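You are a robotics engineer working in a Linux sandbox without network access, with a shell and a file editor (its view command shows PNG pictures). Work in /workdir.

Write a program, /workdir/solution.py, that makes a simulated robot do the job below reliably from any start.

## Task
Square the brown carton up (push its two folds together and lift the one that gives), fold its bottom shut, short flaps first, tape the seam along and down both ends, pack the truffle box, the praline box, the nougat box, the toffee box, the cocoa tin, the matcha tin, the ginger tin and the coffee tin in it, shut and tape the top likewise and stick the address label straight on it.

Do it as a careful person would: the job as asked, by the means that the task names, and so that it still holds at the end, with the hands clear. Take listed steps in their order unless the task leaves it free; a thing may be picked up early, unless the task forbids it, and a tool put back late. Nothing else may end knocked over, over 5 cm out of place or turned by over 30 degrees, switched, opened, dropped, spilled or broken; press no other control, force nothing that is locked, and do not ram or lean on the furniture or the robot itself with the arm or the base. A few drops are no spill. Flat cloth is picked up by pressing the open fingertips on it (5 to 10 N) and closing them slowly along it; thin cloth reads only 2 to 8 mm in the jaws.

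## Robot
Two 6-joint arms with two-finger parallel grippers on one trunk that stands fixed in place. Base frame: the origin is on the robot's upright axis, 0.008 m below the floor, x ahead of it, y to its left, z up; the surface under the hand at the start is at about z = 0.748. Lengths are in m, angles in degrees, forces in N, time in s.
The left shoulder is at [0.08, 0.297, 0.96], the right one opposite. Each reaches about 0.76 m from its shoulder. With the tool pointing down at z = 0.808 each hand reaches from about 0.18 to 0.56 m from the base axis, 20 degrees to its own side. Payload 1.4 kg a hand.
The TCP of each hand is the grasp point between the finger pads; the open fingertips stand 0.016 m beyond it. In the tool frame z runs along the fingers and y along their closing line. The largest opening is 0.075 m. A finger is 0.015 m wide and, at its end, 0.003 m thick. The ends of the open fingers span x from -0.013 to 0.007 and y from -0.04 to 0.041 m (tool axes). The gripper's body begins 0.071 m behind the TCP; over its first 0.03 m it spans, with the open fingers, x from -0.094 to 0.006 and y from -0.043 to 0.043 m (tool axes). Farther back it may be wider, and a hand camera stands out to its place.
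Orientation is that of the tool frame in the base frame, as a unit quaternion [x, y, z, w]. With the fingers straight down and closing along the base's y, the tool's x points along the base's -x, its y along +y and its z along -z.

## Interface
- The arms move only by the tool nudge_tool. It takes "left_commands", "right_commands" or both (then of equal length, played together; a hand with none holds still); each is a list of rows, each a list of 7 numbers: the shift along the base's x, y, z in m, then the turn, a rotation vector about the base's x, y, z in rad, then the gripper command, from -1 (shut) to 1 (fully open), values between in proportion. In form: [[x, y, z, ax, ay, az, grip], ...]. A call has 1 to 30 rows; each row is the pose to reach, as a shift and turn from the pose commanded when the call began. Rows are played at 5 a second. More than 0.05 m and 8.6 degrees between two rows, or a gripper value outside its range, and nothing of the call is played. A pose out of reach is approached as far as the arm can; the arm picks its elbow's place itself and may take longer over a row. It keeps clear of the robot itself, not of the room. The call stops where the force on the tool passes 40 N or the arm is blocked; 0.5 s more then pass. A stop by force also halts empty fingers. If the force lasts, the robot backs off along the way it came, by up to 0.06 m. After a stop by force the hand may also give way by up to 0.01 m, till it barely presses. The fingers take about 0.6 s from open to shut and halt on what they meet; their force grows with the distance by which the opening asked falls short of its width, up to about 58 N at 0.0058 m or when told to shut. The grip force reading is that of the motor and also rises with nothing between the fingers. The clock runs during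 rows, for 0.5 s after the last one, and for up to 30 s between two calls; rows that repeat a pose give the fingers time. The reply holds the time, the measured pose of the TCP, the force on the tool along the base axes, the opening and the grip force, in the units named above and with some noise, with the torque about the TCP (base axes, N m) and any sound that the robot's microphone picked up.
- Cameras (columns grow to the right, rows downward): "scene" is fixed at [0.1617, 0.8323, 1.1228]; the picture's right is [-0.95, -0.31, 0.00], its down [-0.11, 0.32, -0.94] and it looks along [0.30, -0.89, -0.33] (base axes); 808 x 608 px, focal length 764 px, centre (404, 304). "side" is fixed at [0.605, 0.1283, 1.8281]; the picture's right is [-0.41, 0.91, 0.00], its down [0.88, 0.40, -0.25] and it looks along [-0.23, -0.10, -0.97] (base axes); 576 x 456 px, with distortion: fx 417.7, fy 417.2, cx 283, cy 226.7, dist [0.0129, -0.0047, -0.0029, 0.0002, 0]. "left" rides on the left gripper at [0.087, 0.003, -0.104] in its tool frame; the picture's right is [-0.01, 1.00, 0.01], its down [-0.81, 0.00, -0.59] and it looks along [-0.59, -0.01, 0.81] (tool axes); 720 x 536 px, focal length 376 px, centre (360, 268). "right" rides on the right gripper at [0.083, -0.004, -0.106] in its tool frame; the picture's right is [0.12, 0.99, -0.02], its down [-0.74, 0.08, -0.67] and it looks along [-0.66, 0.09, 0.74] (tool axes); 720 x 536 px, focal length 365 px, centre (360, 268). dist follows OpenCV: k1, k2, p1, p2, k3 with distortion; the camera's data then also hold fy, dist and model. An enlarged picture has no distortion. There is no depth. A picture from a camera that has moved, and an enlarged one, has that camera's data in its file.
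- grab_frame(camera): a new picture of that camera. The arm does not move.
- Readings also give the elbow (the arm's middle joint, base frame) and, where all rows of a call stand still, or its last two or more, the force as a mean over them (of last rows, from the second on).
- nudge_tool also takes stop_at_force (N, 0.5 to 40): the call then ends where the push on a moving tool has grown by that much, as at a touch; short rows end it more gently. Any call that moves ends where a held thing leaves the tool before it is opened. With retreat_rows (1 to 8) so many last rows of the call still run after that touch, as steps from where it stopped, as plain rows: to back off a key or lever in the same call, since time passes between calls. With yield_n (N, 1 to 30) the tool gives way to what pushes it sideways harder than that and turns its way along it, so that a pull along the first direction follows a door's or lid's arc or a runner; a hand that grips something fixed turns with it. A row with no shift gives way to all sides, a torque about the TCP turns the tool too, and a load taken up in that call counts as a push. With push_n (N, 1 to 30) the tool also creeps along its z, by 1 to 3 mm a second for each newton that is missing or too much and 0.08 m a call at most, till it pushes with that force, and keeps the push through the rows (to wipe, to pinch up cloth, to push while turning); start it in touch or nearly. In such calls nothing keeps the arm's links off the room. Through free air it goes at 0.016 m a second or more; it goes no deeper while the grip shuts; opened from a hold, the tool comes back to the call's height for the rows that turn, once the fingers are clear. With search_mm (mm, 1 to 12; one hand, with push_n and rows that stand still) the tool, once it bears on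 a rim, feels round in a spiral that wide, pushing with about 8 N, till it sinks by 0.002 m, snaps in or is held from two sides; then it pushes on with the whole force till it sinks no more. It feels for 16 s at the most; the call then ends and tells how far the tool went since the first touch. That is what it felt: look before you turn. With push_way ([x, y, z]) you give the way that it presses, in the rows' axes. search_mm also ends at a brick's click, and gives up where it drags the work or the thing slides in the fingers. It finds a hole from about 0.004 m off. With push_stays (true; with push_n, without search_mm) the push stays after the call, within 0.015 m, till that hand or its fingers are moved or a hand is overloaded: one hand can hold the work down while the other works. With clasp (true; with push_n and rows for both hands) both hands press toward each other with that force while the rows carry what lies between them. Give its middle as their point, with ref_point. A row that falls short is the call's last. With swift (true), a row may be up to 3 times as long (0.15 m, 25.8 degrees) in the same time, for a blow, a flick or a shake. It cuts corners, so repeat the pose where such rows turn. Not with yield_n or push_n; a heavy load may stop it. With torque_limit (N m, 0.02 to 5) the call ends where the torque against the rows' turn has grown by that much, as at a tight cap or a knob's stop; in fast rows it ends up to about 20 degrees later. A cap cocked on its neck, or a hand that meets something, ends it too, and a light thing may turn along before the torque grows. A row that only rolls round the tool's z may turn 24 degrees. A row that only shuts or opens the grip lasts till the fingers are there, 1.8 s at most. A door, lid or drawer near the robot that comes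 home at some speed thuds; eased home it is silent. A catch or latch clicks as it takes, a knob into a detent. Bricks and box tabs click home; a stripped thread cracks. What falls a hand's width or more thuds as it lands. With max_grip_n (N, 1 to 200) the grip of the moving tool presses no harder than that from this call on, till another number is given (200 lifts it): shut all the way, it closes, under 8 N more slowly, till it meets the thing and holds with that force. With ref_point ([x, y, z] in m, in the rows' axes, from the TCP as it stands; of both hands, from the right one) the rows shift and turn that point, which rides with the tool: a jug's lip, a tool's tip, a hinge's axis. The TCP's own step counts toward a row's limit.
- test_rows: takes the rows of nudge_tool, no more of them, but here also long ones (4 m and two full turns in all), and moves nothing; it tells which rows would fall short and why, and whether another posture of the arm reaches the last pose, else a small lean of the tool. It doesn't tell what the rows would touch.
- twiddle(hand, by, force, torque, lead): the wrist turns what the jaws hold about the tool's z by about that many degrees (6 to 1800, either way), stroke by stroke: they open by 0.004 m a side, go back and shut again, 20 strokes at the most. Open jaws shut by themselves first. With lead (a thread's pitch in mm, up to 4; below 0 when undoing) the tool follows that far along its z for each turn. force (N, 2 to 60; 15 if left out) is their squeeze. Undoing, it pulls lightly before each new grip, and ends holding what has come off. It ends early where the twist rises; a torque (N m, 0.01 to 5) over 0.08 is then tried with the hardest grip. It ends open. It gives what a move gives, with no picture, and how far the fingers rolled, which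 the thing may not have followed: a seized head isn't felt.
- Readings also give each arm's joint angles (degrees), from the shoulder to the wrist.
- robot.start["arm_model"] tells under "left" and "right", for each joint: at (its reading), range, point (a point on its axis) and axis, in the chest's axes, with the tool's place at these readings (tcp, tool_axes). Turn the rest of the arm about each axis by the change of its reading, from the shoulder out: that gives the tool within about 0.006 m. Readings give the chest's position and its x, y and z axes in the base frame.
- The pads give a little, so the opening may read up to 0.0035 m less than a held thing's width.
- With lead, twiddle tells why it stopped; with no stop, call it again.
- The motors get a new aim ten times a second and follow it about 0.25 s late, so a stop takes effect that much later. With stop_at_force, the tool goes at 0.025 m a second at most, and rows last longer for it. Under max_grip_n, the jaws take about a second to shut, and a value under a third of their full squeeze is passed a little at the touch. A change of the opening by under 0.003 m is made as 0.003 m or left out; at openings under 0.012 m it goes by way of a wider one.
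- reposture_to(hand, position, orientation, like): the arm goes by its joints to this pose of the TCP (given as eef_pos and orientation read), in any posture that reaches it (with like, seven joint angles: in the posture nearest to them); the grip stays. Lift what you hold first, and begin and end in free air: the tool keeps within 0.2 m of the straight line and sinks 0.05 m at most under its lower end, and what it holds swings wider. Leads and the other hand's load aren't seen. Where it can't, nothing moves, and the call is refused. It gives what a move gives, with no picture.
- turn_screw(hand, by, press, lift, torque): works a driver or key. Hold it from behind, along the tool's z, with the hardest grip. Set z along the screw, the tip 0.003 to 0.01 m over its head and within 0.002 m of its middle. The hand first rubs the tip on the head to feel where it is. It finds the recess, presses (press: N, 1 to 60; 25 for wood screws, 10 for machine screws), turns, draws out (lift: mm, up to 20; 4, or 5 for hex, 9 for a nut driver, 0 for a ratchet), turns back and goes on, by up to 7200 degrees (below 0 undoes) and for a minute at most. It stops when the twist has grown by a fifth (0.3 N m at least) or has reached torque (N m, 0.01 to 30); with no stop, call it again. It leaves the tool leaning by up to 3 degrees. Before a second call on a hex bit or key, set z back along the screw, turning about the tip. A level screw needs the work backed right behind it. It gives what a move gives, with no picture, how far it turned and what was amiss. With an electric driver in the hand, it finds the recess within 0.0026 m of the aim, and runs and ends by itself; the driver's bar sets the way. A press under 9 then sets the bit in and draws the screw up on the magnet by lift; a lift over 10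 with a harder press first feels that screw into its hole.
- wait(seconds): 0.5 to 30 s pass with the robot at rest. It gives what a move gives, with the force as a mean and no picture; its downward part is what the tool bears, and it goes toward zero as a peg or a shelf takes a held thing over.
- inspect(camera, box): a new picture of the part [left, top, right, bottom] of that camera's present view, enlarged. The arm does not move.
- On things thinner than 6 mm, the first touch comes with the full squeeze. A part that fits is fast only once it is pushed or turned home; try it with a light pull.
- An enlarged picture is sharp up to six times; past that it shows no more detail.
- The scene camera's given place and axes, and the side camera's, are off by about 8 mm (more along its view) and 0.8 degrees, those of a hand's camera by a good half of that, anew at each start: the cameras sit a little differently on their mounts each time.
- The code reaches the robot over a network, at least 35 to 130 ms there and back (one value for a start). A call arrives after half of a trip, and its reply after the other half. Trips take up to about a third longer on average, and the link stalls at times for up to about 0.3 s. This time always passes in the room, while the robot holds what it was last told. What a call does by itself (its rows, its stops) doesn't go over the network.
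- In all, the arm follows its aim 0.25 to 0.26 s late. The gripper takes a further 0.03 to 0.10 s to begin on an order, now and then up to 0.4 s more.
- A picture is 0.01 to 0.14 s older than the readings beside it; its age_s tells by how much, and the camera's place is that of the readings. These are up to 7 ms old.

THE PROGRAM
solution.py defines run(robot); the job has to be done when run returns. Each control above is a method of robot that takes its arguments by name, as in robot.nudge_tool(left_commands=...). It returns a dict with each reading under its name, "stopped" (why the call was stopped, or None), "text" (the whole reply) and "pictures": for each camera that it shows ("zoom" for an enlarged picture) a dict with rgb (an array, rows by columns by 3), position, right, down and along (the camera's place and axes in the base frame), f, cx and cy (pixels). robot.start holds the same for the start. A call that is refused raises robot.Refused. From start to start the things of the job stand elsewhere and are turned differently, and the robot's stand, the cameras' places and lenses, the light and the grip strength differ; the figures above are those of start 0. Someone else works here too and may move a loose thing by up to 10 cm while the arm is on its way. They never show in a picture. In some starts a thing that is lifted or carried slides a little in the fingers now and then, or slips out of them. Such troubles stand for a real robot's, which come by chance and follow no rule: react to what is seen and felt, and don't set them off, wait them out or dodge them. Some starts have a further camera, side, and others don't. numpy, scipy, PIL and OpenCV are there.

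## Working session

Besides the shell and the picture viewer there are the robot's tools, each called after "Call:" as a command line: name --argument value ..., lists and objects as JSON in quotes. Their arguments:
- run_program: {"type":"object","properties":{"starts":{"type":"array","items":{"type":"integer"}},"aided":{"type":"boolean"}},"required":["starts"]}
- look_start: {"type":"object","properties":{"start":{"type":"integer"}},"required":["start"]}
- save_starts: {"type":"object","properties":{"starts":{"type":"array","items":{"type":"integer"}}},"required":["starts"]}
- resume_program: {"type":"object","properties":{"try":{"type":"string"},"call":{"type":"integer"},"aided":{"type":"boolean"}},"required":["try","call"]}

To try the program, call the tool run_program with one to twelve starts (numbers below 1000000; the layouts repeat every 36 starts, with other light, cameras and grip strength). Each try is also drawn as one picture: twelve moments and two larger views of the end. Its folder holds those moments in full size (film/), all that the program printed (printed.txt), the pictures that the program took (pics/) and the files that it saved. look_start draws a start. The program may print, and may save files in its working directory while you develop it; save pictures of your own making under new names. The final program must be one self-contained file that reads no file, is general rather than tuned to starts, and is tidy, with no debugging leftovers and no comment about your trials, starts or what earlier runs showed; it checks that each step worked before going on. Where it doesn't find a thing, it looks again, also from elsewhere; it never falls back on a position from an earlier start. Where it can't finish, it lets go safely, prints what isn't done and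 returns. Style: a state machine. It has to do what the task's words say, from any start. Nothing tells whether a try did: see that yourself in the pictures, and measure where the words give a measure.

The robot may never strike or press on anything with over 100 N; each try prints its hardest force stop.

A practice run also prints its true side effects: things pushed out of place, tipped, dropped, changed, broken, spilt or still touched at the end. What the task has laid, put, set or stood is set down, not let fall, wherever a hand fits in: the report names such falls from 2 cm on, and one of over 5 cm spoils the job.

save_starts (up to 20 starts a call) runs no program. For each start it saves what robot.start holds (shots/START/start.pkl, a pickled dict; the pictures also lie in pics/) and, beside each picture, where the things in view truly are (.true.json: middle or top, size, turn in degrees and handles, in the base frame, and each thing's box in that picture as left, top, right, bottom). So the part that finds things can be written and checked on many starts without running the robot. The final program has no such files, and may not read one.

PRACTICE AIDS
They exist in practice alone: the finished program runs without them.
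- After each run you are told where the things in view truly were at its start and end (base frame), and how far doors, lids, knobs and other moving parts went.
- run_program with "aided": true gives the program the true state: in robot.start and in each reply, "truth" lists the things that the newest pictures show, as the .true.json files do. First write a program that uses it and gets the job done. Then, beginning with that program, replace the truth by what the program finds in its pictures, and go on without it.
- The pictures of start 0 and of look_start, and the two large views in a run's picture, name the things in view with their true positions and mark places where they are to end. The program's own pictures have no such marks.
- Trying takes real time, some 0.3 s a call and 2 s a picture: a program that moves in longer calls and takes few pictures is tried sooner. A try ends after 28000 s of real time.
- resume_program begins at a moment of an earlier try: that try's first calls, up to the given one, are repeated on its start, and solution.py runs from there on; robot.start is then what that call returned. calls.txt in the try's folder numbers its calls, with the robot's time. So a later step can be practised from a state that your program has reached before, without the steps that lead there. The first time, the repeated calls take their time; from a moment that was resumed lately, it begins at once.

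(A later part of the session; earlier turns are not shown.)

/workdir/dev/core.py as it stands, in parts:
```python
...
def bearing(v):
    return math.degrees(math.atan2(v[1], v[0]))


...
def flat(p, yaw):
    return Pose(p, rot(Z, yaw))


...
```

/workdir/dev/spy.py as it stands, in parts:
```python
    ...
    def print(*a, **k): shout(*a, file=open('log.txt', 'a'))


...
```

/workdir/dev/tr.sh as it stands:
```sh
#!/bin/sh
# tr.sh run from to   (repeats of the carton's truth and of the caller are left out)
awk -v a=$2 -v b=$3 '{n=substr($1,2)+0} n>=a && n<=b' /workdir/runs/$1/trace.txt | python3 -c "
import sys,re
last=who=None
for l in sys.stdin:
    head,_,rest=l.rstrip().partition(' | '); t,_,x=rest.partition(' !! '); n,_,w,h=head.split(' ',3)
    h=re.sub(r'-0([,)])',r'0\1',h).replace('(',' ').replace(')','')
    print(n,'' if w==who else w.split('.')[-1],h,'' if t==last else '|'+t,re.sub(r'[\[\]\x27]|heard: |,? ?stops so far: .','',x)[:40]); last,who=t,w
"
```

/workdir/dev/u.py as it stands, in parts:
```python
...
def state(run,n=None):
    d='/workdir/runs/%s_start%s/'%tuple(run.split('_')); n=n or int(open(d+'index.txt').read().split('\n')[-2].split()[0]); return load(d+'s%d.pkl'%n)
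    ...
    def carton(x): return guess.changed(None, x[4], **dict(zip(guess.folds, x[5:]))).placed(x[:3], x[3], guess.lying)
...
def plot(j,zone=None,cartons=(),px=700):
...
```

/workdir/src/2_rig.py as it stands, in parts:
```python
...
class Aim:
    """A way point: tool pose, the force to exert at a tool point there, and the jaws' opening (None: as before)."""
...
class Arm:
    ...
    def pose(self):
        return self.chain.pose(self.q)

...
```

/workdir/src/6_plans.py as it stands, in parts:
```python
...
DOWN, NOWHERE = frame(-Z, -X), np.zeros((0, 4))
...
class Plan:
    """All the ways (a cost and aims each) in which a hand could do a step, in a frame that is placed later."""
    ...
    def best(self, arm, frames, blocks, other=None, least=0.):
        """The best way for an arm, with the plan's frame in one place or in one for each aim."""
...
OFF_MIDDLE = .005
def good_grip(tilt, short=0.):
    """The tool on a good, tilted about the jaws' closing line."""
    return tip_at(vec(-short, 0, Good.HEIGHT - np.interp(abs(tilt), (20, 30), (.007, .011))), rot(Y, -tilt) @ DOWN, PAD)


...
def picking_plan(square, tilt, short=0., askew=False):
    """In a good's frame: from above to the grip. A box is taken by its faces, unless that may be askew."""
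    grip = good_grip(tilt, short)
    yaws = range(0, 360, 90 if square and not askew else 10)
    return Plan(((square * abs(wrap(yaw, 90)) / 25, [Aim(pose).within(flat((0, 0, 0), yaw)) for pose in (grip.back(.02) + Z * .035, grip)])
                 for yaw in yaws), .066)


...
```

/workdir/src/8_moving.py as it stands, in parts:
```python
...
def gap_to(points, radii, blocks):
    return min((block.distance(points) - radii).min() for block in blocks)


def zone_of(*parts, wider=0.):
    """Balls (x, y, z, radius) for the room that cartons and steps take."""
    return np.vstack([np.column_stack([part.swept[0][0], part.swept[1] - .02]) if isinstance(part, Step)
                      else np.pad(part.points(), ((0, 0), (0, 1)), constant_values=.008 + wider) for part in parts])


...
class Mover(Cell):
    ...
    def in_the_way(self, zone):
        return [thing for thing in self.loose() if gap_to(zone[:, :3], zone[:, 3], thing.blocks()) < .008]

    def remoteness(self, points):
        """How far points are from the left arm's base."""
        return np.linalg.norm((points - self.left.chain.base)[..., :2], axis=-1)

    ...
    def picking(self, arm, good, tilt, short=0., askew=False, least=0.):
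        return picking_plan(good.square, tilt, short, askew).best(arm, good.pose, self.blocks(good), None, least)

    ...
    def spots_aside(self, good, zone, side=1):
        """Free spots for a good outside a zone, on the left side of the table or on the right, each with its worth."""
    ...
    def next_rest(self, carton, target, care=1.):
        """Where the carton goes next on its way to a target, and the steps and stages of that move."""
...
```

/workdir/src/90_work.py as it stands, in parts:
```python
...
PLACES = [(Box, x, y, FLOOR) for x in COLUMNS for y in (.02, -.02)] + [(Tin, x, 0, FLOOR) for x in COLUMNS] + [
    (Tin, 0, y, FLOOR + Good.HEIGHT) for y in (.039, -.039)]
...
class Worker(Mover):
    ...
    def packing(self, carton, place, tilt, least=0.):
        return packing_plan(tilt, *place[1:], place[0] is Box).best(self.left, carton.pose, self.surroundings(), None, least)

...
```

```bash
cd /workdir; sed -n 158,180p runs/138_start635/log.txt | cut -c1-150; dev/tr.sh 138_start635 1022 1070 | cut -c1-130; cat > /tmp/a.py <<'E'
from u import *
job=state('138_635',1069)
print(job.carton.foot,job.carton.pose.yaw)
for g in job.goods: print(g.name,g.packed,g.lying,g.pose.p,round(g.pose.yaw), job.remoteness(g.pose.p))
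g=[g for g in job.goods if not g.packed and isinstance(g,Box)][0]
for t in (5,7): print(t, job.picking(job.left,g,t,OFF_MIDDLE).merit, job.packing(job.carton,PLACES[3],t).merit)
plot(job,NOWHERE,[job.carton])
E
dev/q < /tmp/a.py
```

```text
  #939 nougat box off (-4,-0) -1
= pack -> pack #964 1783s cpu206
  #967 toffee box off (-5,0) -0
= pack -> pack #993 1832s cpu207
= pack -> pack #1022 1883s cpu208
  #1025 praline box off (-5,-2) -1
= pack -> pack #1038 1912s cpu209
  #1041 praline box off (6,-3) -1
= pack -> pack #1053 1932s cpu209
  #1056 praline box off (6,-2) -1
= pack -> pack #1069 1952s cpu210
  #1072 praline box off (5,-3) -1
= pack -> pack #1085 1973s cpu210
  #1088 praline box off (6,-3) -1
= pack -> pack #1099 1992s cpu210
  #1102 praline box off (5,-2) -1
= pack -> pack #1114 2012s cpu211
  #1117 praline box off (5,-1) -0
= pack -> pack #1129 2031s cpu211
  #1131 praline box off (5,-1) -1
= pack -> pack #1141 2048s cpu211
  #1144 praline box off (5,-2) -1
= pack -> pack #1158 2070s cpu212
#1022 thread l 322,-59,221 e 0,-2,-1 F 0,2,-1 w0 |T(319,-19,53) y-120 t90 c88 f-1/0/1/-1 
#1023 travel r 332,-683,76 e 0,3,2 F 0,1,0 w64  
#1024 settle r 334,-686,73 e 2,0,-1 F -2,2,0 w64 |T(319,-19,53) y-120 t90 c88 f-1/0/1/-1? 
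#1026 grasp r 338,-695,23 e 2,-3,3 F 0,-1,0 w64  
#1027 settle r 334,-689,14 e -1,3,-7 F 1,-2,-1 w64  
#1028  r 334,-690,17 e -1,1,-3 F -2,3,-1 w64  
#1029 jaws r 335,-691,19 e -1,0,-1 F 2,-2,0 w45  
#1030 back_off r 333,-688,73 e 0,1,-2 F 0,0,-2 w45  
#1032 travel r 504,-25,71 e 2,-2,1 F -6,-3,-1 w45 l 283,458,238 e 1,0,-2 F 1,0,0 w0  
#1033 settle r 503,-22,70 e 1,1,0 F 1,0,0 w45  
#1034 lower_good r 502,-22,31 e 0,1,4 F 0,-1,0 w45  
#1035 settle r 502,-22,27 e 0,1,0 F -1,0,0 w45  
#1036 put_down r 498,-24,15 e -4,0,-5 F 2,1,2 w45  
#1037 release r 499,-22,15 e -3,1,-5 F 1,0,-1 w63  
#1038 back_off r 500,-22,81 e -2,1,-9 F 8,4,0 w63  
#1039 travel r 494,-27,72 e -1,0,-2 F 7,4,0 w63  
#1040 settle r 495,-26,74 e 0,2,0 F 3,1,0 w63  
#1042 grasp r 502,-23,27 e 2,2,8 F 1,0,0 w63  
#1043 settle r 499,-26,18 e -1,-1,-1 F -3,-1,0 w63  
#1044 jaws r 498,-26,16 e -1,-2,-3 F -2,-1,0 w46  
#1045 back_off r 495,-28,63 e -2,-1,-10 F -2,-1,-2 w46  
#1046 travel r 503,-22,75 e 2,1,5 F -3,-3,-1 w46  
#1047 settle r 502,-23,67 e 0,0,-3 F 6,3,0 w46  
#1048  r 500,-24,68 e -1,0,-2 F -2,-2,-1 w46  
#1049 lower_good r 502,-22,31 e 0,1,4 F 0,0,0 w46  
#1050 settle r 501,-23,26 e -1,0,-1 F 1,1,-1 w46  
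#1051 put_down r 499,-25,16 e -3,-2,-4 F 4,2,1 w46  
#1052 release r 499,-25,15 e -2,-2,-5 F -1,-1,0 w64  
#1053 back_off r 502,-24,81 e 0,0,-9 F -4,-2,-2 w64  
#1054 travel r 495,-28,73 e 0,1,-1 F 4,3,0 w64  
#1055 settle r 495,-28,74 e 0,0,0 F 3,2,1 w64  
#1057 grasp r 502,-23,26 e 2,1,7 F 0,0,0 w64  
#1058 settle r 499,-24,19 e 0,-1,-1 F -2,-1,0 w64  
#1059 jaws r 498,-25,14 e -2,-2,-5 F -2,-1,0 w45  
#1060 back_off r 496,-27,63 e -1,-1,-11 F -1,0,-2 w45  
#1061 travel r 505,-22,76 e 3,1,6 F 4,3,0 w45  
#1062 settle r 499,-23,65 e -2,0,-5 F -1,-2,0 w45  
#1063  r 500,-23,66 e -2,0,-4 F -7,-5,-2 w45  
#1064  r 502,-23,70 e 0,0,1 F 0,0,0 w45  
#1065 lower_good r 504,-22,34 e 2,1,8 F -5,-3,-1 w45  
#1066 settle r 503,-23,28 e 1,0,1 F -1,0,0 w45  
#1067 put_down r 499,-25,16 e -3,-2,-4 F 0,0,1 w45  
#1068 release r 500,-24,16 e -2,-1,-4 F 1,1,0 w63  
#1069 back_off r 500,-24,81 e -2,-1,-8 F -2,-1,-1 w63  
#1070 travel r 494,-28,72 e -1,1,-2 F 4,3,0 w63  
[ 0.321 -0.02   0.742] -120.28663281210943
truffle box True False [ 0.328 -0.055  0.744] -31 0.44711499606760247
praline box False False [ 0.496 -0.027  0.744] 47 0.5476989810135562
nougat box True False [ 0.355 -0.002  0.744] 60 0.42453496556346426
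toffee box True False [0.316 0.018 0.744] 150 0.38331692301609377
cocoa tin False False [ 0.379 -0.762  0.744] -101 1.1111699761143616
matcha tin False False [ 0.274 -0.766  0.744] -65 1.0888680236139865
ginger tin False False [0.57  0.231 0.744] -8 0.516301333875056
coffee tin False False [0.467 0.245 0.744] -8 0.4127908359761304
5 -1.0 0.32282108237798757
7 -1.0 0.33827674294264265
```

```bash
cd /workdir; sed -n 1,175p src/6_plans.py
```

```text
# ---------------------------------------------------------------- choosing how a hand does a step

def attitudes(step, steepest=90):
    """Tool axes that point down or lean up to so far, with every roll."""
    return np.array([rot(heading(toward), lean) @ DOWN @ rot(Z, roll) for lean in range(0, steepest + 1, step)
                     for toward in np.linspace(0, 360, max(1, round(360 / step * sin(lean))), endpoint=False)
                     for roll in range(0, 360, step)])


DOWN, NOWHERE = frame(-Z, -X), np.zeros((0, 4))
ATTITUDES = attitudes(15)
PAD = vec(-.003, 0, .006)
FINGER_TIP = np.array([(x, y, .016) for x in (-.013, .007) for y in (-.0023, .0023)])


def touch(point, R, way, force=0):
    """The shut fingertips bear on a point, with the corner or edge that is foremost along a way."""
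    ahead = FINGER_TIP @ (way @ R)
    at = FINGER_TIP[ahead > ahead.max() - 1e-4].mean(0)
    return Aim(tip_at(point, R, at), way * force, None, at)


def ease(gap):
    """1 for a gap that is ample, 0 for one that is too tight."""
    return np.minimum(gap / .015 + .3, 1)


class Step:
    """One hand's way through a step. Its merit is 1 at best, and 0 or less where it can't be done."""

    def __init__(self, merit=-1., arm=None, aims=(), hand=None):
        self.merit, self.arm, self.aims, self.hand = merit, arm, aims, hand

    @cached_property
    def balls(self):
        return self.arm.balls(np.array([self.arm.solve(aim.pose)[0] for aim in self.aims]), self.hand)

    @property
    def swept(self):
        """Centres and radii of all the room that the arm needs on the way."""
        centres, radii = self.balls
        return centres.reshape(1, -1, 3), np.tile(radii, len(centres))


class Plan:
    """All the ways (a cost and aims each) in which a hand could do a step, in a frame that is placed later."""

    def __init__(self, ways, opening=0, near=(), load=None):
        costs, self.ways = zip(*ways)
        self.P, self.R = (np.array([[getattr(aim.pose, part) for aim in way] for way in self.ways]) for part in 'pR')
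        self.hand, self.near = hand_balls(opening), near
        room = np.ones(len(costs))
        for block in near:
            centres = self.P[:, :, None] + self.hand[:, :3] @ self.R.swapaxes(2, 3)
            room = np.minimum(room, ease((block.distance(centres) - self.hand[:, 3])[..., 8:].min((1, 2))))
        self.kept = np.flatnonzero(room > 0)
        self.P, self.R, self.room, self.worth = (k[self.kept] for k in (self.P, self.R, room, np.exp(-np.array(costs))))
        self.hand = self.hand if load is None else np.vstack([self.hand, load])

    def best(self, arm, frames, blocks, other=None, least=0.):
        """The best way for an arm, with the plan's frame in one place or in one for each aim."""
        frames = frames if isinstance(frames, list) else [frames] * self.P.shape[1]
        p, R = np.array([f.p for f in frames]), np.array([f.R for f in frames])
        Q, margin = arm.chain.solve_all(((R @ self.P[..., None])[..., 0] + p).reshape(-1, 3), (R @ self.R).reshape(-1, 3, 3))
        Q, bound = Q.reshape(-1, len(frames), 6), np.minimum(margin.reshape(-1, len(frames)).min(1) / 16, self.room)
        order, space, chosen = np.argsort(-bound * self.worth), Space(arm.chain, self.hand, blocks, other), None
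        for start in range(0, len(order), 12):
            some = order[start:start + 12]
            if bound[some[0]] * self.worth[some[0]] <= least:
                break
            gaps = space.gaps(Q[some].reshape(-1, 6)).reshape(len(some), -1).min(1)
            centres, radii = arm.chain.balls(Q[some].reshape(-1, 6), NOWHERE)
            centres = (centres.reshape(len(some), len(frames), -1, 3) - p[:, None]) @ R
            for block in self.near:
                gaps = np.minimum(gaps, (block.distance(centres) - radii).min((1, 2)))
            merits = np.minimum(bound[some], ease(gaps)) * self.worth[some]
            if merits.max() > least:
                least, chosen = float(merits.max()), self.ways[self.kept[some[merits.argmax()]]]
        return Step(least, arm, [aim.within(f) for aim, f in zip(chosen, frames)], self.hand) if chosen else Step()


def finest(steps):
    return max(steps, key=lambda step: step.merit)


def pick_best(choices, merit, enough=1.):
    """Of (worth, choice) pairs, the choice for which worth times merit(choice, least) is most, or None."""
    best, chosen = 0, None
    for worth, choice in sorted(choices, key=lambda pair: -pair[0]):
        if worth * enough <= best * 1.05:
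            break
        value = worth * min(merit(choice, best / worth), enough)
        if value > best + 1e-6:
            best, chosen = value, choice
    return chosen


# ---------------------------------------------------------------- the ways of each step

OPENING = ((9, 18), (18, 15), (30, 9), (45, 6), (60, 4), (75, 3), (90, 2.5))
BENDING = (90, 100, 110, 120, 130, 138)


@cache
def squaring_plan(side, off, start):
    """The frame lies on the table under the left fold, x toward the right one.

    The aims: over the table, beside the fold, at it, through the corner angles of OPENING, then those of BENDING.
    The left fingertips bear on the lower board of their fold, the right fingers' flank on the upper board of theirs.
    """
    angles = [start] + [max(a, start) for a, _ in OPENING]

    def way(turn, tilt):
        def tip(x, z, lean, force, down=0):
            return touch(vec(x, off, z), rot(X, tilt) @ rot(Y, -side * lean) @ frame(-Z, turn * Y), -Z).exerting((side * force, 0, -down))

        forces = np.interp(angles, *zip(*OPENING))
        if side > 0:
            opening = [tip(-BOARD * sin(a), .001, np.interp(a, (30, 75), (24, 34)), force, force / 6) for a, force in zip(angles, forces)]
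            bending = [tip(-.007, .05, 40, 0)] + [tip(-.006, .05, 58, a / 35) for a in BENDING]
        else:
            opening = [tip(LONG + .001 + SHORT * cos(a) + BOARD * sin(a), max(SHORT * sin(a) - .004 - a / 9000, .003), 7, force)
                       for a, force in zip(angles, forces)]
            bending = [tip(LONG + (.007 - .05 * cos(a)) / sin(a) + .14 * cos(a), .14 * sin(a), 24, a / 35) for a in (90, *BENDING)]
        beside = opening[0].exerting() + -X * side * .016
        return [beside + Z * .02, beside, *opening, *bending]

    return Plan((abs(tilt) / 25, way(turn, tilt)) for turn in (1, -1) for tilt in range(-30, 31, 10))


@cache
def sliding_plan(side, across, corner, lying, closed, *folds):
    """The frame lies on the table under the carton's middle.

    The shut fingertips bear on one end of a lying carton, from the table. The open jaws come astride a corner of a standing one.
    """
    carton = Carton(Pose(), corner, closed, dict(zip(ENDS + SIDES, folds))).placed(vec(0, 0, 0), 0, lying)
    if lying:
        opening, inward, point = 0, X * side, vec(-side * (LONG / 2 + BOARD) - cos(corner) * SHORT / 2, 0, .001)
        force = inward * 7 - Z * (2.5 if side > 0 else .5)
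    else:
        opening, inward, point = .04, unit(vec(side, -across, 0)), vec(-side * (LONG / 2 + BOARD), across * (SHORT / 2 + BOARD), 0)
        force, point = unit(point) * (-10 if closed else -6), point + Z * (carton.depth - .03)

    def way(turn, tilt, lean):
        beside = np.cross(Z, inward)
        R = rot(inward, tilt) @ rot(beside, -lean) @ frame(-Z, turn * (beside if lying else inward))
        aim = touch(point + inward * opening / 2 * cos(tilt), R, -Z if lying else inward)
        near = aim.exerting(force * Z)
        return [aim + (Z * .023 - inward * (.025 + opening / 4)), near + inward * -.015, near + inward * .004] + [aim.exerting(force)] * 5

    tilts = range(-30, 31, 10) if lying else range(-50, 51, 10)
    return Plan(((abs(tilt) / (40 if lying else 160) + lean / 200, way(turn, tilt, lean))
                 for turn, tilt, lean in product((1, -1), tilts, range(25, 66, 10))), opening, carton.blocks())


@cache
def pressing_plan(side, middle):
    """Like sliding_plan, for the flat carton: the shut fingertips press on it, on their side of a line across it."""
    def way(x, y, R):
        aim = touch(vec(x, y, 2 * BOARD), R, -Z)
        return [aim + Z * .035, aim + Z * .01, aim] + [aim.exerting(-Z * 7)] * 5

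    xs = [x for x in middle - side * vec(.08, .13) if abs(x) < .18]
    return Plan(((1.3 + R[2, 2] + abs(y) - abs(x - middle) * 2.3, way(x, y, R)) for x, y, R in product(xs, (-.08, 0, .08), attitudes(20, 40))),
                0, [Block(Pose(X * middle), (.005, .2, .3))])


@cache
def pinch_plan(side, corner, leads):
    """In the carton's frame: the jaws come over a flap's free edge, then hold it, bent outward by each of the leads.

    At a lying carton the hand slants only so far that the wide side of its body stays off that edge.
```

```bash
cd /workdir; grep -n "def picking_plan" -B12 -A40 src/6_plans.py | cut -c1-170; cat > /tmp/a.py <<'E'
from u import *
job=state('138_635',1069)
g=[g for g in job.goods if not g.packed and isinstance(g,Box)][0]
S=sorted(job.spots_aside(g,NOWHERE),key=lambda k:-k[0]); print(len(S))
grip=good_grip(0)
plan = Plan([(0, [Aim(flat(Z * z, yaw) @ grip) for z in (.05, 0)]) for yaw in range(0, 360, 15)], .064)
blocks=job.blocks(g); t=time.time()
for w,s in S:
    st=plan.best(job.right,flat(s,bearing(s-job.right.chain.base)),blocks)
    if st.merit>0:
        m=[picking_plan(False,tilt,0.,False).best(job.left,flat(s,0),blocks).merit for tilt in (0,15,30,40,46)]
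        print(s[:2],'w%.2f r%.2f'%(w,st.merit),np.round(m,2))
print(time.time()-t)
E
dev/q < /tmp/a.py | head -90
```

```text
318-    return tip_at(vec(-short, 0, Good.HEIGHT - np.interp(abs(tilt), (20, 30), (.007, .011))), rot(Y, -tilt) @ DOWN, PAD)
319-
320-
321-@cache
322-def dragging_plan():
323-    """The frame lies amid a good's top, x away from the arm: the shut fingers hook over its far rim and draw it nearer."""
324-    return Plan((tilt / 25 + abs(roll) / 150, [touch(vec(x, 0, z), rot(Y, -tilt) @ DOWN @ rot(Z, roll), -Z, force)
325-                                               for x, z, force in ((.028, .02, 0), (.032, -.003, 4), (-.005, -.003, 4))])
326-                for tilt, roll in product(range(45, 70, 3), range(-90, 91, 15)))
327-
328-
329-@cache
330:def picking_plan(square, tilt, short=0., askew=False):
331-    """In a good's frame: from above to the grip. A box is taken by its faces, unless that may be askew."""
332-    grip = good_grip(tilt, short)
333-    yaws = range(0, 360, 90 if square and not askew else 10)
334-    return Plan(((square * abs(wrap(yaw, 90)) / 25, [Aim(pose).within(flat((0, 0, 0), yaw)) for pose in (grip.back(.02) + Z * .035, grip)])
335-                 for yaw in yaws), .066)
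336-
337-
338-@cache
339-def righting_plan():
340-    """In a lying good's frame: the jaws take it aslant, from the side of its lid, so that they can stand it up."""
341-    grips = [Good.ON_SIDE @ good_grip(tilt, .006) @ tip_at(PAD, rot(Z, roll), PAD) for tilt, roll in ((50, 0), (40, 180))]
342-    return Plan(((0, [Aim(grip.back(.02) + Z * .04), Aim(grip)]) for grip in grips), .066)
343-
344-
345-@cache
346-def packing_plan(tilt, x, y, z, square):
347-    """In the carton's frame: a good goes down between the flaps in five aims, swung clear of its neighbour, then to its place.
348-
349-    Then the hand rises off it. By a box it comes down again on the side of the carton's middle, and pushes it to the wall.
350-    """
351-    def way(yaw, cant, entry):
352-        def aim(across, high, lean, swing=0):
353-            return Aim(tip_at(vec(x + .1 * sin(swing), across, z + high) + grip @ TIP, rot(Y, -swing) @ rot(X, lean) @ grip.R))
354-
355-        grip, out = flat((0, 0, 0), yaw) @ good_grip(tilt, OFF_MIDDLE), np.sign(y)
356-        first, last = vec(y / 2 + entry / 1200, FLAP + .02 - z, entry), vec(y, 0, cant + 200 * y * square)
357-        push = [aim(out * far, high, cant + 200 * out * far) for far, high in ((-.018, .034), (-.018, .004), (.036, .004)) if square]
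358-        down = [aim(*(last + (first - last) * share), 5 * (x > 0)) for share in (1, .75, .5, .25, .11)]
359-        return [*down, aim(*last), aim(y, .034, last[2]), *push]
360-
361-    yaws = (0, 180) if square else (-20, -10, 0, 10, 20, 160, 170, 180, 190, 200)
362-    return Plan(((abs(cant) / 30 + abs(entry) / 200 + abs(wrap(yaw, 180)) / 100, way(yaw, cant, entry)) for yaw, cant, entry in product(
363-        yaws, (-4, 0, 4) if square else (-8, -4, 0, 4, 8), range(-30, 31, 10))), .056, Carton(closed=True).blocks())
364-
365-
366-def label_grip(skew, turn, dip=0):
367-    """The tool on the label's free end, in the label's frame. The jaws come askew, and bend that end squarely up."""
368-    return Pose((-.038, 0, 0), rot(Y, dip)) @ tip_at(-X * .008 * abs(sin(skew)), frame(heading(skew), turn * heading(skew + 90)))
369-
370-
309
[ 0.5  -0.01] w0.03 r0.51 [-1.    0.49  0.24  0.31  0.2 ]
[ 0.485 -0.04 ] w0.02 r0.14 [-1.   -1.    0.25  0.14  0.08]
[ 0.5   -0.025] w0.02 r0.84 [-1.    0.01  0.34  0.29  0.47]
[ 0.515 -0.01 ] w0.02 r0.12 [-1.   -1.    0.52  0.86  0.91]
[ 0.47 -0.07] w0.02 r0.84 [-1.   -1.    0.14  0.29  0.22]
[ 0.485 -0.055] w0.02 r0.15 [-1.   -1.    0.48  0.45  0.58]
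[ 0.455 -0.085] w0.02 r0.71 [-1.   -1.    0.06 -1.   -1.  ]
[ 0.47  -0.055] w0.02 r0.52 [-1. -1. -1. -1. -1.]
[ 0.5  -0.04] w0.02 r0.40 [-1.   -1.    0.63  0.57  0.43]
[ 0.485 -0.025] w0.02 r0.14 [-1.    0.08 -1.   -1.   -1.  ]
[ 0.515 -0.025] w0.02 r0.23 [-1. -1.  1.  1.  1.]
[ 0.455 -0.1  ] w0.02 r1.00 [-1.   -1.    0.27  0.43  0.37]
[ 0.47  -0.085] w0.02 r1.00 [-1.   -1.    0.63  0.47  0.72]
[0.5   0.005] w0.02 r0.12 [-1.    0.47 -1.   -1.   -1.  ]
[ 0.485 -0.07 ] w0.02 r0.46 [-1.   -1.    0.77  0.55  0.41]
[ 0.5   -0.055] w0.02 r0.14 [-1.   -1.    1.    1.    0.93]
[ 0.515 -0.04 ] w0.02 r0.69 [-1. -1.  1.  1.  1.]
[ 0.53  -0.025] w0.02 r0.07 [-1. -1.  1.  1.  1.]
[ 0.47 -0.1 ] w0.02 r1.00 [-1.   -1.    0.14  0.69  0.5 ]
[ 0.485 -0.085] w0.02 r0.93 [-1.   -1.    0.83  1.    0.69]
[ 0.5  -0.07] w0.02 r0.44 [-1.   -1.    1.    0.81  1.  ]
[ 0.44 -0.1 ] w0.02 r0.37 [-1. -1. -1. -1. -1.]
[ 0.455 -0.07 ] w0.02 r0.18 [-1. -1. -1. -1. -1.]
[ 0.515 -0.055] w0.02 r0.89 [-1. -1.  1.  1.  1.]
[ 0.47 -0.04] w0.02 r0.15 [-1. -1. -1. -1. -1.]
[ 0.53 -0.04] w0.02 r0.12 [-1. -1.  1.  1.  1.]
[ 0.485 -0.1  ] w0.02 r1.00 [-1.   -1.    0.3   0.76  1.  ]
[ 0.5   -0.085] w0.02 r1.00 [-1.   -1.    0.55  1.    1.  ]
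[ 0.485 -0.01 ] w0.02 r0.29 [-1. -1. -1. -1. -1.]
[ 0.515 -0.07 ] w0.02 r1.00 [-1.  -1.   0.6  1.   1. ]
[ 0.53  -0.055] w0.02 r0.33 [-1.   -1.    0.99  1.    1.  ]
[0.5  0.02] w0.02 r0.09 [-1.    0.19 -1.   -1.   -1.  ]
[ 0.5 -0.1] w0.01 r1.00 [-1.   -1.    0.17  1.    1.  ]
[ 0.515 -0.085] w0.01 r1.00 [-1.  -1.   0.1  1.   1. ]
[ 0.53 -0.07] w0.01 r0.71 [-1.   -1.    0.48  1.    1.  ]
[ 0.545 -0.055] w0.01 r0.12 [-1.   -1.    0.68  1.    1.  ]
[ 0.515 -0.1  ] w0.01 r1.00 [-1. -1. -1.  1.  1.]
[ 0.53  -0.085] w0.01 r0.89 [-1. -1. -1.  1.  1.]
[ 0.545 -0.07 ] w0.01 r0.12 [-1.   -1.    0.16  1.    1.  ]
[ 0.47  -0.025] w0.01 r0.01 [-1. -1. -1. -1. -1.]
[ 0.53 -0.1 ] w0.01 r1.00 [-1.   -1.   -1.    0.78  1.  ]
[0.485 0.005] w0.01 r0.49 [-1. -1. -1. -1. -1.]
[ 0.545 -0.085] w0.01 r0.30 [-1. -1. -1.  1.  1.]
[ 0.545 -0.1  ] w0.01 r0.66 [-1.   -1.   -1.    0.83  1.  ]
[ 0.56  -0.085] w0.01 r0.08 [-1.   -1.   -1.    0.69  1.  ]
[ 0.56 -0.1 ] w0.01 r0.12 [-1.   -1.   -1.    0.29  1.  ]
[0.485 0.02 ] w0.00 r0.04 [-1. -1. -1. -1. -1.]
0.4545774459838867
```

View /tmp/g.png

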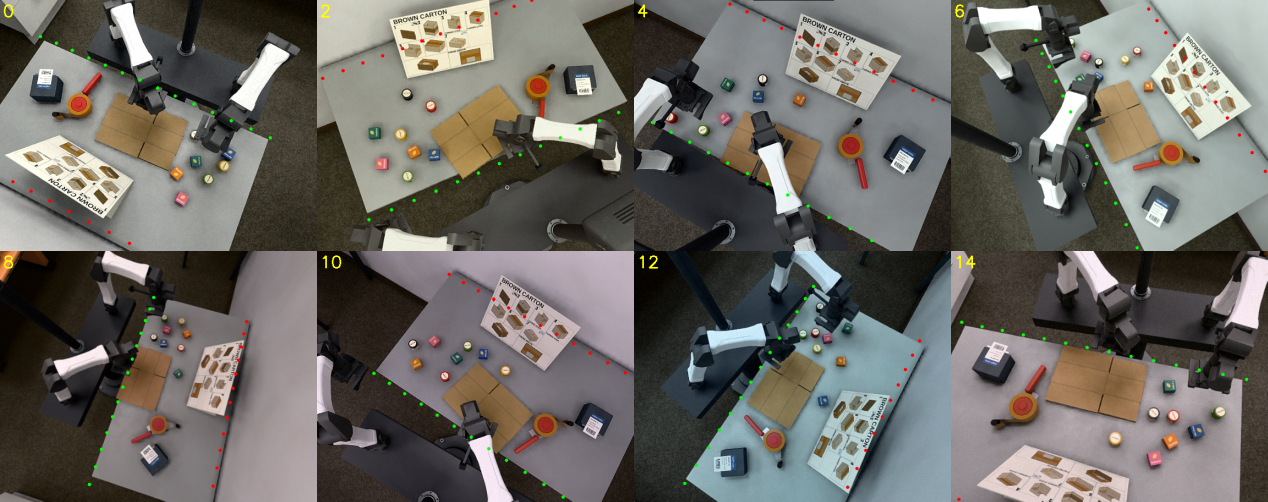

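```bash
cd /workdir; awk '/#1180/{f=1} f' runs/138_start59/log.txt | head -0; tail -75 runs/138_start59/log.txt | cut -c1-170
```

```text
= pack -> pack #940 1820s cpu189
  #943 praline box off (2,-4) -1
= pack -> pack #969 1862s cpu190
= pack -> pack #992 1900s cpu191
  #995 cocoa tin off (3,-5) 0
= pack -> pack #1015 1938s cpu192
  #1019 ginger tin off (5,-6) 0
= pack -> pack #1042 1984s cpu193
  #1045 matcha tin off (-8,-10) 0
= pack -> pack #1055 2010s cpu194
  #1058 matcha tin off (1,-5) 0
= pack -> pack #1069 2035s cpu194
  #1072 matcha tin off (2,-5) 0
= pack -> pack #1094 2071s cpu195
  #1098 see 1.08 (319,-9,54) y-120 UP c90 f2/2/1/1 | T(318,-11,53) y-119 t90 c88 f0/-0/-1/2?
= pack -> stand #1098 2074s cpu200
  #1113 see 1.09 (501,-89,54) y-42 UP c90 f3/-0/1/2 | T(497,-86,53) y-42 t90 c88 f0/-0/-0/2
= stand -> stand #1113 2102s cpu205
  #1130 see 1.08 (502,-93,54) y-43 UP c90 f4/-0/1/2 | T(498,-87,53) y-42 t90 c88 f0/-0/-0/1
= stand -> stand #1130 2126s cpu211
  #1147 see 1.06 (505,-91,55) y-42 UP c90 f4/0/1/2 | T(502,-86,53) y-41 t90 c88 f0/-0/-0/1
= stand -> stand #1147 2151s cpu217
  #1161 see 1.08 (504,-93,55) y-43 UP c90 f3/-0/1/2 | T(501,-88,53) y-43 t90 c88 f0/-1/-0/1
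= stand -> stand #1161 2173s cpu222
  #1176 see 1.07 (506,-93,55) y-43 UP c90 f3/-0/1/2 | T(503,-87,53) y-42 t90 c88 f0/-1/-0/1
= stand -> stand #1176 2196s cpu227
  #1191 see 1.09 (506,-92,54) y-42 UP c90 f3/-1/1/2 | T(502,-87,53) y-42 t90 c88 f0/-1/-0/1
= stand -> stand #1191 2219s cpu233
= stand -> fold #1191 2219s cpu233
  #1206 see 1.07 (503,-89,54) y-43 UP c90 f3/-0/1/2 | T(499,-84,53) y-42 t90 c88 f0/-1/-0/1
= fold -> fold #1206 2242s cpu238
  #1221 see 1.07 (503,-92,54) y-43 UP c90 f4/-0/1/2 | T(500,-86,53) y-43 t90 c88 f0/-0/-0/1
= fold -> fold #1221 2265s cpu244
  #1236 see 1.07 (508,-92,55) y-42 UP c90 f3/-1/1/2 | T(505,-86,53) y-42 t90 c88 f0/-1/-0/1
= fold -> fold #1236 2288s cpu249
  #1252 see 1.07 (504,-92,55) y-42 UP c90 f4/-1/1/2 | T(501,-86,53) y-42 t90 c88 f0/-1/-0/1
= fold -> fold #1252 2312s cpu255
  #1267 see 1.08 (505,-93,55) y-43 UP c90 f3/-0/1/3 | T(502,-87,53) y-43 t90 c88 f0/-1/-0/1
= fold -> fold #1267 2334s cpu260
  #1282 see 1.07 (508,-90,54) y-42 UP c90 f3/-1/1/2 | T(503,-85,53) y-41 t90 c88 f0/-1/-0/1
= fold -> fold #1282 2357s cpu266
  #1308 see 1.06 (524,-89,53) y-39 UP c90 f65/-1/2/-1 | T(519,-84,53) y-38 t90 c88 f68/-1/-0/1
= fold -> fold #1308 2400s cpu279
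  #1332 see 1.08 (525,-89,53) y-39 UP c90 f65/5/1/-2 | T(519,-84,53) y-38 t90 c88 f68/70/-0/0
= fold -> fold #1332 2434s cpu285
  #1347 see 1.09 (524,-88,54) y-39 UP c90 f65/65/1/-2 | T(519,-84,53) y-38 t90 c88 f68/70/-0/0
= fold -> fold #1347 2455s cpu291
  !! 1358 fold.crease None ['stopped in row 3 (right hand): the held thing left the tool; the commanded pose is now the']
  #1364 see 1.09 (524,-85,53) y-39 UP c90 f93/65/1/-2 | T(519,-80,53) y-38 t90 c88 f100/69/-0/0
= fold -> fold #1364 2482s cpu296
  #1379 see 1.07 (518,-86,54) y-40 UP c90 f93/78/3/-2 | T(516,-80,53) y-40 t90 c88 f100/78/-0/0
= fold -> fold #1379 2507s cpu301
  #1407 see 1.11 (512,-97,54) y-45 UP c90 f93/78/49/-1 | T(508,-91,53) y-44 t90 c88 f100/90/45/0
= fold -> fold #1407 2557s cpu308
  #1426 see 1.11 (513,-104,54) y-47 UP c90 f93/78/49/1 | T(508,-99,53) y-46 t90 c88 f100/87/45/2
= fold -> fold #1426 2582s cpu314
  #1450 see 1.12 (523,-121,54) y-50 UP c90 f93/78/48/2 | T(518,-115,53) y-49 t90 c88 f100/84/44/2
= fold -> fold #1450 2615s cpu319
  #1472 see 1.13 (536,-136,54) y-53 UP c90 f93/78/46/7 | T(533,-133,53) y-52 t90 c89 f100/85/43/7
= fold -> fold #1472 2645s cpu321
  #1493 see 1.12 (551,-147,54) y-58 UP c90 f93/78/44/10 | T(547,-142,53) y-58 t90 c89 f100/85/42/8
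= fold -> fold #1493 2670s cpu327
  #1517 see 1.14 (550,-146,54) y-58 UP c90 f93/78/44/9 | T(547,-142,53) y-58 t90 c89 f100/85/42/7
= fold -> fold #1517 2702s cpu329
  #1534 see 1.13 (551,-147,54) y-58 UP c90 f93/79/43/9 | T(547,-142,53) y-58 t90 c89 f100/85/42/7
= fold -> fold #1534 2723s cpu335
  #1550 see 1.14 (551,-146,54) y-58 UP c90 f93/79/44/8 | T(548,-142,53) y-58 t90 c89 f100/85/42/6
= fold -> fold #1550 2745s cpu336
  #1569 see 1.13 (551,-147,54) y-58 UP c90 f93/79/44/9 | T(548,-142,53) y-58 t90 c89 f100/85/42/7
= fold -> fold #1569 2768s cpu338
  #1586 see 1.13 (550,-146,54) y-58 UP c90 f93/79/44/9 | T(548,-142,53) y-58 t90 c89 f100/85/42/7
= fold -> fold #1586 2787s cpu344
  #1602 see 1.14 (550,-146,54) y-58 UP c90 f93/79/44/9 | T(548,-142,53) y-58 t90 c89 f100/85/42/8
= fold -> fold #1602 2810s cpu345
Not done: folding its top, taping its top, sticking the label on, putting the tape gun back.
```

```bash
cd /workdir; dev/tr.sh 138_start851 1180 1200 | cut -c1-150; tail -42 runs/138_start851/log.txt | cut -c1-170; grep -n "def plot" -A22 dev/u.py | cut -c1-200
```

```text
#1182 travel l 558,-32,200 e 1,4,2 F -4,2,-1 w0 |T(495,-101,53) y-42 t90 c88 f99/85/42/-1 
#1183 settle l 557,-36,199 e 0,0,2 F 0,0,1 w0  
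#1187 bend l 552,-42,194 e 0,0,-3 F 2,0,0 w0 |T(495,-101,53) y-42 t90 c88 f99/85/42/-1? 
#1188 settle l 552,-41,194 e 0,0,-3 F 2,-1,0 w0  
#1189  l 552,-41,195 e 0,0,-3 F -1,0,-1 w0  
#1190 bend l 547,-37,177 e -5,4,-6 F 2,0,2 w0  
#1191  l 542,-41,172 e -3,8,-11 F -1,2,14 w0 |T(495,-101,53) y-42 t90 c88 f99/85/42/1? 
#1192  l 537,-48,172 e -2,8,-10 F -2,5,15 w0 |T(495,-101,53) y-42 t90 c88 f99/85/42/7? 
#1193  l 532,-54,171 e 0,9,-8 F -1,6,15 w0 |T(495,-101,53) y-42 t90 c88 f99/85/42/13? 
#1194  l 535,-68,172 e 10,4,-1 F -2,7,12 w0 |T(497,-107,53) y-43 t90 c88 f99/85/42/13? 
#1195  l 511,-88,141 e 0,0,0 F 0,0,-1 w0 |T(497,-107,53) y-43 t90 c88 f99/85/42/0? stopped in row 3 (left hand): the force 
#1197  l 508,-84,144 e -5,-1,-11 F 4,-4,2 w0 |T(497,-107,53) y-43 t90 c88 f99/85/42/-1? 
#1198  l 509,-85,143 e -2,1,10 F -1,-1,6 w0 |T(497,-107,53) y-43 t90 c88 f99/85/42/-2? 
#1199  l 517,-89,144 e 6,-3,24 F -4,3,9 w0 |T(497,-107,53) y-43 t90 c88 f99/85/42/-3? 
#1200  l 532,-94,146 e 21,-8,39 F -6,4,16 w0 |T(499,-108,53) y-43 t90 c88 f99/85/42/-7? 
  !! 1446 cut_tape.press_roller None ['heard: snap']
= tape -> check_tape #1458 2382s cpu206
  #1462 see 1.20 (494,-78,54) y-41 UP c90 f90/90/92/92 | T(494,-76,53) y-40 t90 c89 f98/90/90/90
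  #1464 bare 0 facing 0.47
= check_tape -> label #1464 2393s cpu208
  #1468 see 1.17 (499,-81,54) y-41 UP c90 f90/90/92/93 | T(494,-76,53) y-40 t90 c89 f98/90/90/90?
= label -> label #1479 2423s cpu213
  #1483 see 1.24 (403,-157,52) y-85 UP c90 f90/90/91/93 | T(402,-157,53) y-84 t90 c89 f98/90/90/90
  #1485 label feeder off (-10,-1) -2
  #1528 see 1.15 (404,-158,52) y-85 UP c90 f90/90/91/93 | T(402,-157,53) y-84 t90 c89 f98/90/90/90
= label -> return_gun #1528 2532s cpu216
  #1537 tape gun off (-11,-7) 1
  #1537 tape gun off (-11,-7) 1
return_gun: the tape gun was not where it had been
= return_gun -> draw_back #1537 2549s cpu218
= draw_back -> take_stock #1540 2557s cpu218
  #1544 see 1.15 (403,-158,52) y-85 UP c90 f90/90/91/93 | T(402,-157,53) y-84 t90 c89 f98/90/90/90
= take_stock -> return_gun #1544 2562s cpu218
  #1547 tape gun off (-27,-2) -1
return_gun: the tape gun has shifted
= return_gun -> draw_back #1547 2570s cpu218
= draw_back -> take_stock #1550 2576s cpu218
  #1554 see 1.13 (404,-157,53) y-85 UP c90 f90/90/91/92 | T(402,-157,53) y-84 t90 c89 f98/90/90/90
= take_stock -> return_gun #1554 2582s cpu219
  #1563 tape gun off (-13,-4) 0
  #1563 tape gun off (-13,-4) 0
return_gun: the tape gun was not where it had been
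= return_gun -> draw_back #1563 2603s cpu221
= draw_back -> take_stock #1566 2610s cpu221
  #1570 see 1.13 (404,-157,53) y-85 UP c90 f90/90/90/91 | T(402,-157,53) y-84 t90 c89 f98/90/90/90
= take_stock -> return_gun #1570 2614s cpu222
  #1579 tape gun off (-13,-6) 1
  #1579 tape gun off (-13,-6) 1
return_gun: the tape gun was not where it had been
= return_gun -> draw_back #1579 2636s cpu223
= draw_back -> take_stock #1582 2643s cpu223
  #1586 see 1.14 (404,-157,53) y-85 UP c90 f90/90/89/91 | T(402,-157,53) y-84 t90 c89 f98/90/90/90
= take_stock -> return_gun #1586 2647s cpu224
  #1590 tape gun off (-24,-4) 1
  #1603 tape gun off (-2,-5) -0
= return_gun -> return_gun #1603 2679s cpu224
Not done: putting the tape gun back.
268:def plot(j,zone=None,cartons=(),px=700):
269-    im=np.full((int(1.15*px),int(1.7*px),3),60,np.uint8)
270-    def P(p): p=np.atleast_2d(p); return np.round(np.column_stack([(.8-p[:,1])*px,(.95-p[:,0])*px])).astype(np.int32)
271-    def blk(b,c,t=-1):
272-        h=cv2.convexHull(P(b.pose@(np.array(list(product((1,-1),repeat=3)))*b.half)))
273-        cv2.fillPoly(im,[h],c) if t<0 else cv2.polylines(im,[h],True,c,t)
274-    blk(j.table.blocks()[0],(170,170,170))
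275-    if zone is not None:
276-        for b in zone[zone[:,2]-zone[:,3]<j.table.z+.08]: cv2.circle(im,tuple(P(b[:3])[0].tolist()),max(int(b[3]*px),1),(150,200,230),-1)
277-    for b in j.fixed()[1:]: blk(b,(120,80,40))
278-    for t in j.loose():
279-        for b in t.blocks(): blk(b,(0,0,220) if t is j.gun else (0,150,0))
280-    for i,c in enumerate([j.carton,*cartons]): cv2.polylines(im,[cv2.convexHull(P(c.points()))],True,(20,70,130) if not i else (200,0,200),2 if not i else 1)
281-    for b in ROBOT[:4]: blk(b,(0,0,0),1)
282-    return im
```

```bash
cd /workdir; grep -v "^not found" runs/138_start815/log.txt | tail -62 | head -42 | cut -c1-150; cat > /tmp/a.py <<'E'
from u import *
job=state('138_815',356)
c=job.carton
print(c.foot,c.pose.yaw,c.corner,c.lying)
goal,steps,stages=job.next_rest(c,job.beyond,1)
print(goal.foot,goal.pose.yaw,goal.lying,[s.merit for s in steps])
zone=zone_of(*steps,*stages)
print([t.name for t in job.in_the_way(zone)])
for g in job.goods: print(g.name,g.lying,g.pose.p,round(g.pose.yaw), round(job.remoteness(g.pose.p),3), round(gap_to(zone[:, :3], zone[:, 3], g.blocks()),3))
cv2.imwrite('/tmp/g.png',plot(job,zone,[goal]))
E
dev/q < /tmp/a.py
```

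```text
  places ['(430,-130)-46', '(325,5)-120', '(498,-85)-41']
  #111 tape gun off (-5,4) -1
  #117 tape gun off (-5,-1) -0
  #134 praline box off (4,-2) -1
  #149 nougat box off (10,-2) -1
  #167 matcha tin off (5,-4) 0
= prepare -> square #177 364s cpu61
  #181 see 1.19 (266,-237,6) y-126 LY c2 f-0/-0/-1/-1 | T(267,-238,7) y-126 t0 c2 f0/0/0/0
= square -> square #189 385s cpu62
  #193 see 1.30 (359,-164,6) y-87 LY c2 f-0/-1/-1/-2 | T(359,-165,7) y-86 t0 c2 f0/0/0/0
= square -> square #209 424s cpu64
  #213 see 1.21 (355,-110,74) y-86 LY c63 f0/-0/0/-2 | T(353,-110,75) y-86 t0 c63 f0/0/0/0
= square -> stand #213 427s cpu64
  #224 see 1.17 (429,-8,78) y-101 LY c68 f0/1/-0/-1 | T(427,-8,79) y-100 t0 c69 f0/0/0/0
= stand -> stand #224 448s cpu72
  #227 cocoa tin off (6,3) 0
  #260 CONF 0.44 (425,-7,78) y-100 LY c69 f0/1/-0/-1 | T(393,59,18) y-87 t0 c10 f-0/0/0/0
stand: the carton has shifted
= stand -> draw_back #260 520s cpu74
= draw_back -> take_stock #263 529s cpu74
  #267 see 1.20 (395,63,32) y-87 LY c21 f-0/-1/-0/-2 | T(393,63,33) y-87 t0 c21 f-0/0/1/-0
  #272 tape gun off (-14,-4) -0
  #282 MOVED coffee tin by (-5,14,-1)
  #282 coffee tin off (1,-3) 0
= take_stock -> stand #282 571s cpu82
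= stand -> square #282 571s cpu82
  #286 see 1.09 (395,63,33) y-87 LY c21 f-1/-1/-0/-2 | T(393,63,33) y-87 t0 c21 f-0/0/1/-0
square: the folds did not give
= square -> draw_back #297 598s cpu88
= draw_back -> take_stock #300 609s cpu88
  #304 see 1.10 (395,88,31) y-88 LY c21 f-1/2/-1/-3 | T(393,89,32) y-87 t0 c21 f-0/0/1/-0?
  #314 MOVED coffee tin by (3,21,-0)
  #314 coffee tin off (5,-8) 0
= take_stock -> square #314 644s cpu96
  #318 see 1.13 (397,89,32) y-88 LY c21 f-2/4/-2/-2 | T(393,89,32) y-87 t0 c21 f-0/0/1/-0
= square -> square #335 690s cpu103
  #339 see 1.09 (384,143,80) y-90 LY c74 f-1/8/-1/-3 | T(377,141,81) y-89 t0 c73 f-0/0/1/-0?
= square -> stand #339 694s cpu109
  #342 coffee tin off (4,-3) 0
stand: the hands cannot get at the toffee box
= stand -> draw_back #356 730s cpu111
= draw_back -> take_stock #359 736s cpu111
[0.384 0.143 0.742] -89.73419490143506 73.50012910587361 True
[0.49  0.02  0.743] -89.73419490143506 True [0.7512224093578813, 0.5140318307745774]
['toffee box']
truffle box False [0.696 0.025 0.743] 80 0.694 0.042
praline box False [ 0.349 -0.689  0.743] -53 1.035 0.404
nougat box False [ 0.245 -0.827  0.743] -71 1.146 0.499
toffee box False [0.557 0.245 0.743] 98 0.5 -0.012
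cocoa tin False [0.664 0.17  0.743] 93 0.618 0.013
matcha tin False [ 0.245 -0.658  0.743] -63 0.98 0.353
ginger tin False [ 0.245 -0.011  0.743] 105 0.366 0.009
coffee tin False [0.68  0.094 0.743] 71 0.654 0.029
```

View /tmp/g.png

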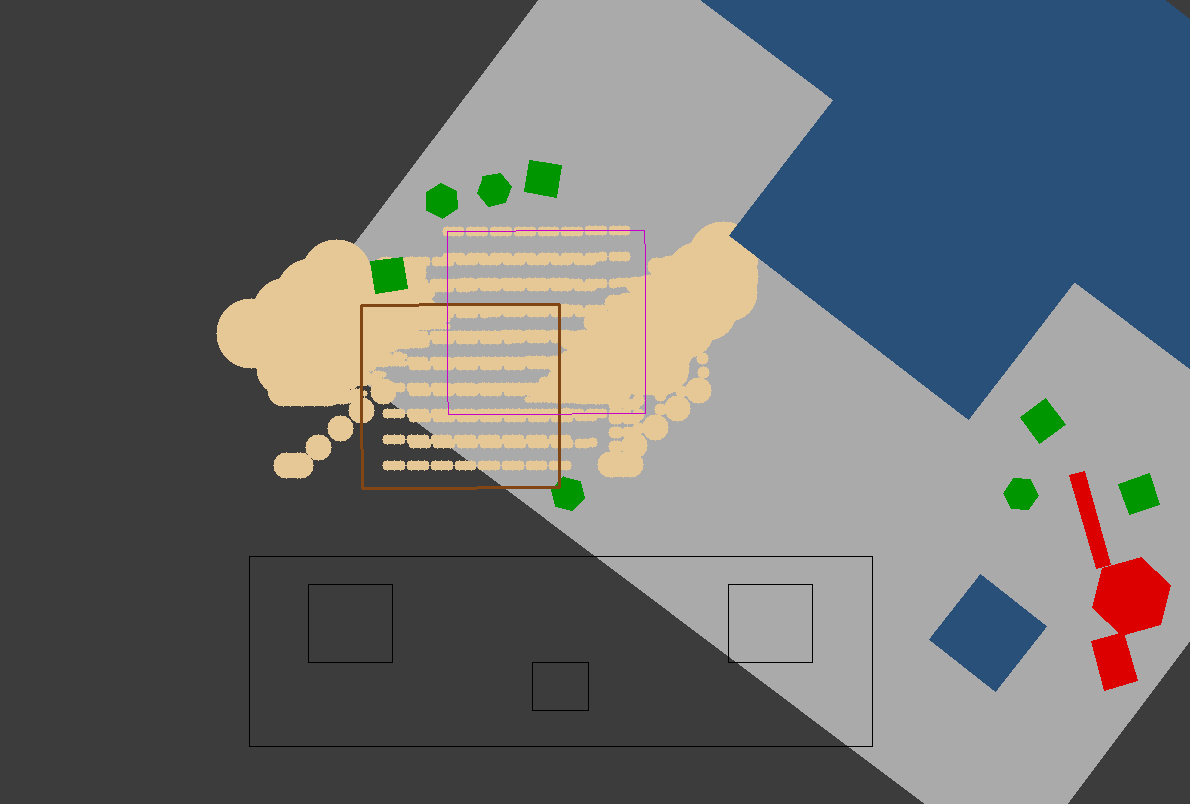

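```bash
cd /workdir; dev/tr.sh 138_start815 224 262 | cut -c1-170
```

```text
#225 travel l 506,178,69 e 1,0,2 F 5,0,1 w66 |T(427,-8,79) y-100 t0 c69 f0/0/0/0 
#226 settle l 506,178,68 e 0,0,0 F 3,-1,0 w66  
#228 grasp l 514,172,19 e 1,1,2 F 1,0,0 w66 |T(427,-8,79) y-100 t0 c69 f0/0/0/0? 
#229 settle l 511,170,14 e -2,0,-3 F 1,0,0 w66  
#230  l 512,172,15 e -1,1,-2 F -1,0,-1 w66  
#231 jaws l 512,171,16 e -1,0,-1 F 0,0,0 w46  
#232 back_off l 511,179,63 e -2,-1,-6 F 0,0,-1 w46  
#233 travel l 670,172,69 e -2,2,1 F 1,1,0 w46  
#234 settle l 672,171,67 e 0,1,-1 F -3,1,0 w46  
#235 lower_good l 674,170,28 e 2,0,3 F 0,-1,-1 w46  
#236 settle l 671,169,23 e 0,-1,-2 F 2,-1,0 w46  
#237 put_down l 670,170,15 e -1,0,-3 F 2,-1,1 w46  
#238 release l 670,170,13 e -1,-1,-5 F 1,0,0 w64  
#239 back_off l 670,171,75 e -2,0,-12 F 0,0,-1 w64  
#240 travel l 581,148,69 e 0,-1,0 F -7,0,0 w64  
#242 grasp l 583,142,23 e 0,1,5 F 0,0,1 w64  
#243 settle l 583,141,16 e 1,0,-2 F -4,1,0 w64  
#244 jaws l 583,140,15 e 0,0,-2 F 1,0,1 w46  
#245 back_off l 579,148,58 e -2,-2,-11 F -2,0,-1 w46  
#247 travel l 247,-17,68 e -1,-1,0 F 0,1,0 w46 |T(427,-8,79) y-100 t0 c69 f0/0/0/0 
#248 lower_good l 248,-19,28 e 0,-3,3 F 0,-1,0 w46 |T(429,-8,79) y-101 t0 c69 f0/0/0/1 
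#249 settle l 247,-13,23 e -1,2,-2 F -1,1,0 w46 |T(429,-8,79) y-101 t0 c69 f0/0/0/1? 
#250  l 248,-15,24 e 0,1,-1 F 0,0,0 w46  
#251 put_down l 248,-17,19 e 0,-1,1 F 1,-1,2 w46  
#252 release l 250,-17,19 e 2,-1,1 F 0,0,0 w64  
#253 back_off l 246,-10,82 e -2,5,-6 F 1,0,-3 w64 |T(411,-5,92) y-102 t12 c69 f0/0/0/-0? 
#255 travel l 460,161,26 e -1,1,0 F -7,-1,1 w0 r 413,-120,31 e 5,-2,5 F -2,0,1 w16 |T(395,56,20) y-86 t0 c12 f-0/0/0/0 
#256 settle r 410,-118,29 e 1,0,2 F 0,0,1 w16 |T(394,58,19) y-87 t0 c11 f-0/0/0/0 
#257  r 408,-118,27 e 0,1,1 F 0,-1,1 w16 |T(393,59,18) y-87 t0 c10 f-0/0/0/0 
#261 draw_back l 461,159,27 e 0,-1,1 F 3,0,0 w20 r 408,-118,28 e 0,0,0 F 1,-1,-1 w36 |T(393,60,21) y-87 t0 c12 f-0/0/0/0 
#262  l 461,171,175 e -2,-1,-5 F -2,0,-1 w20 |T(393,60,23) y-87 t0 c12 f-0/0/0/0 
```

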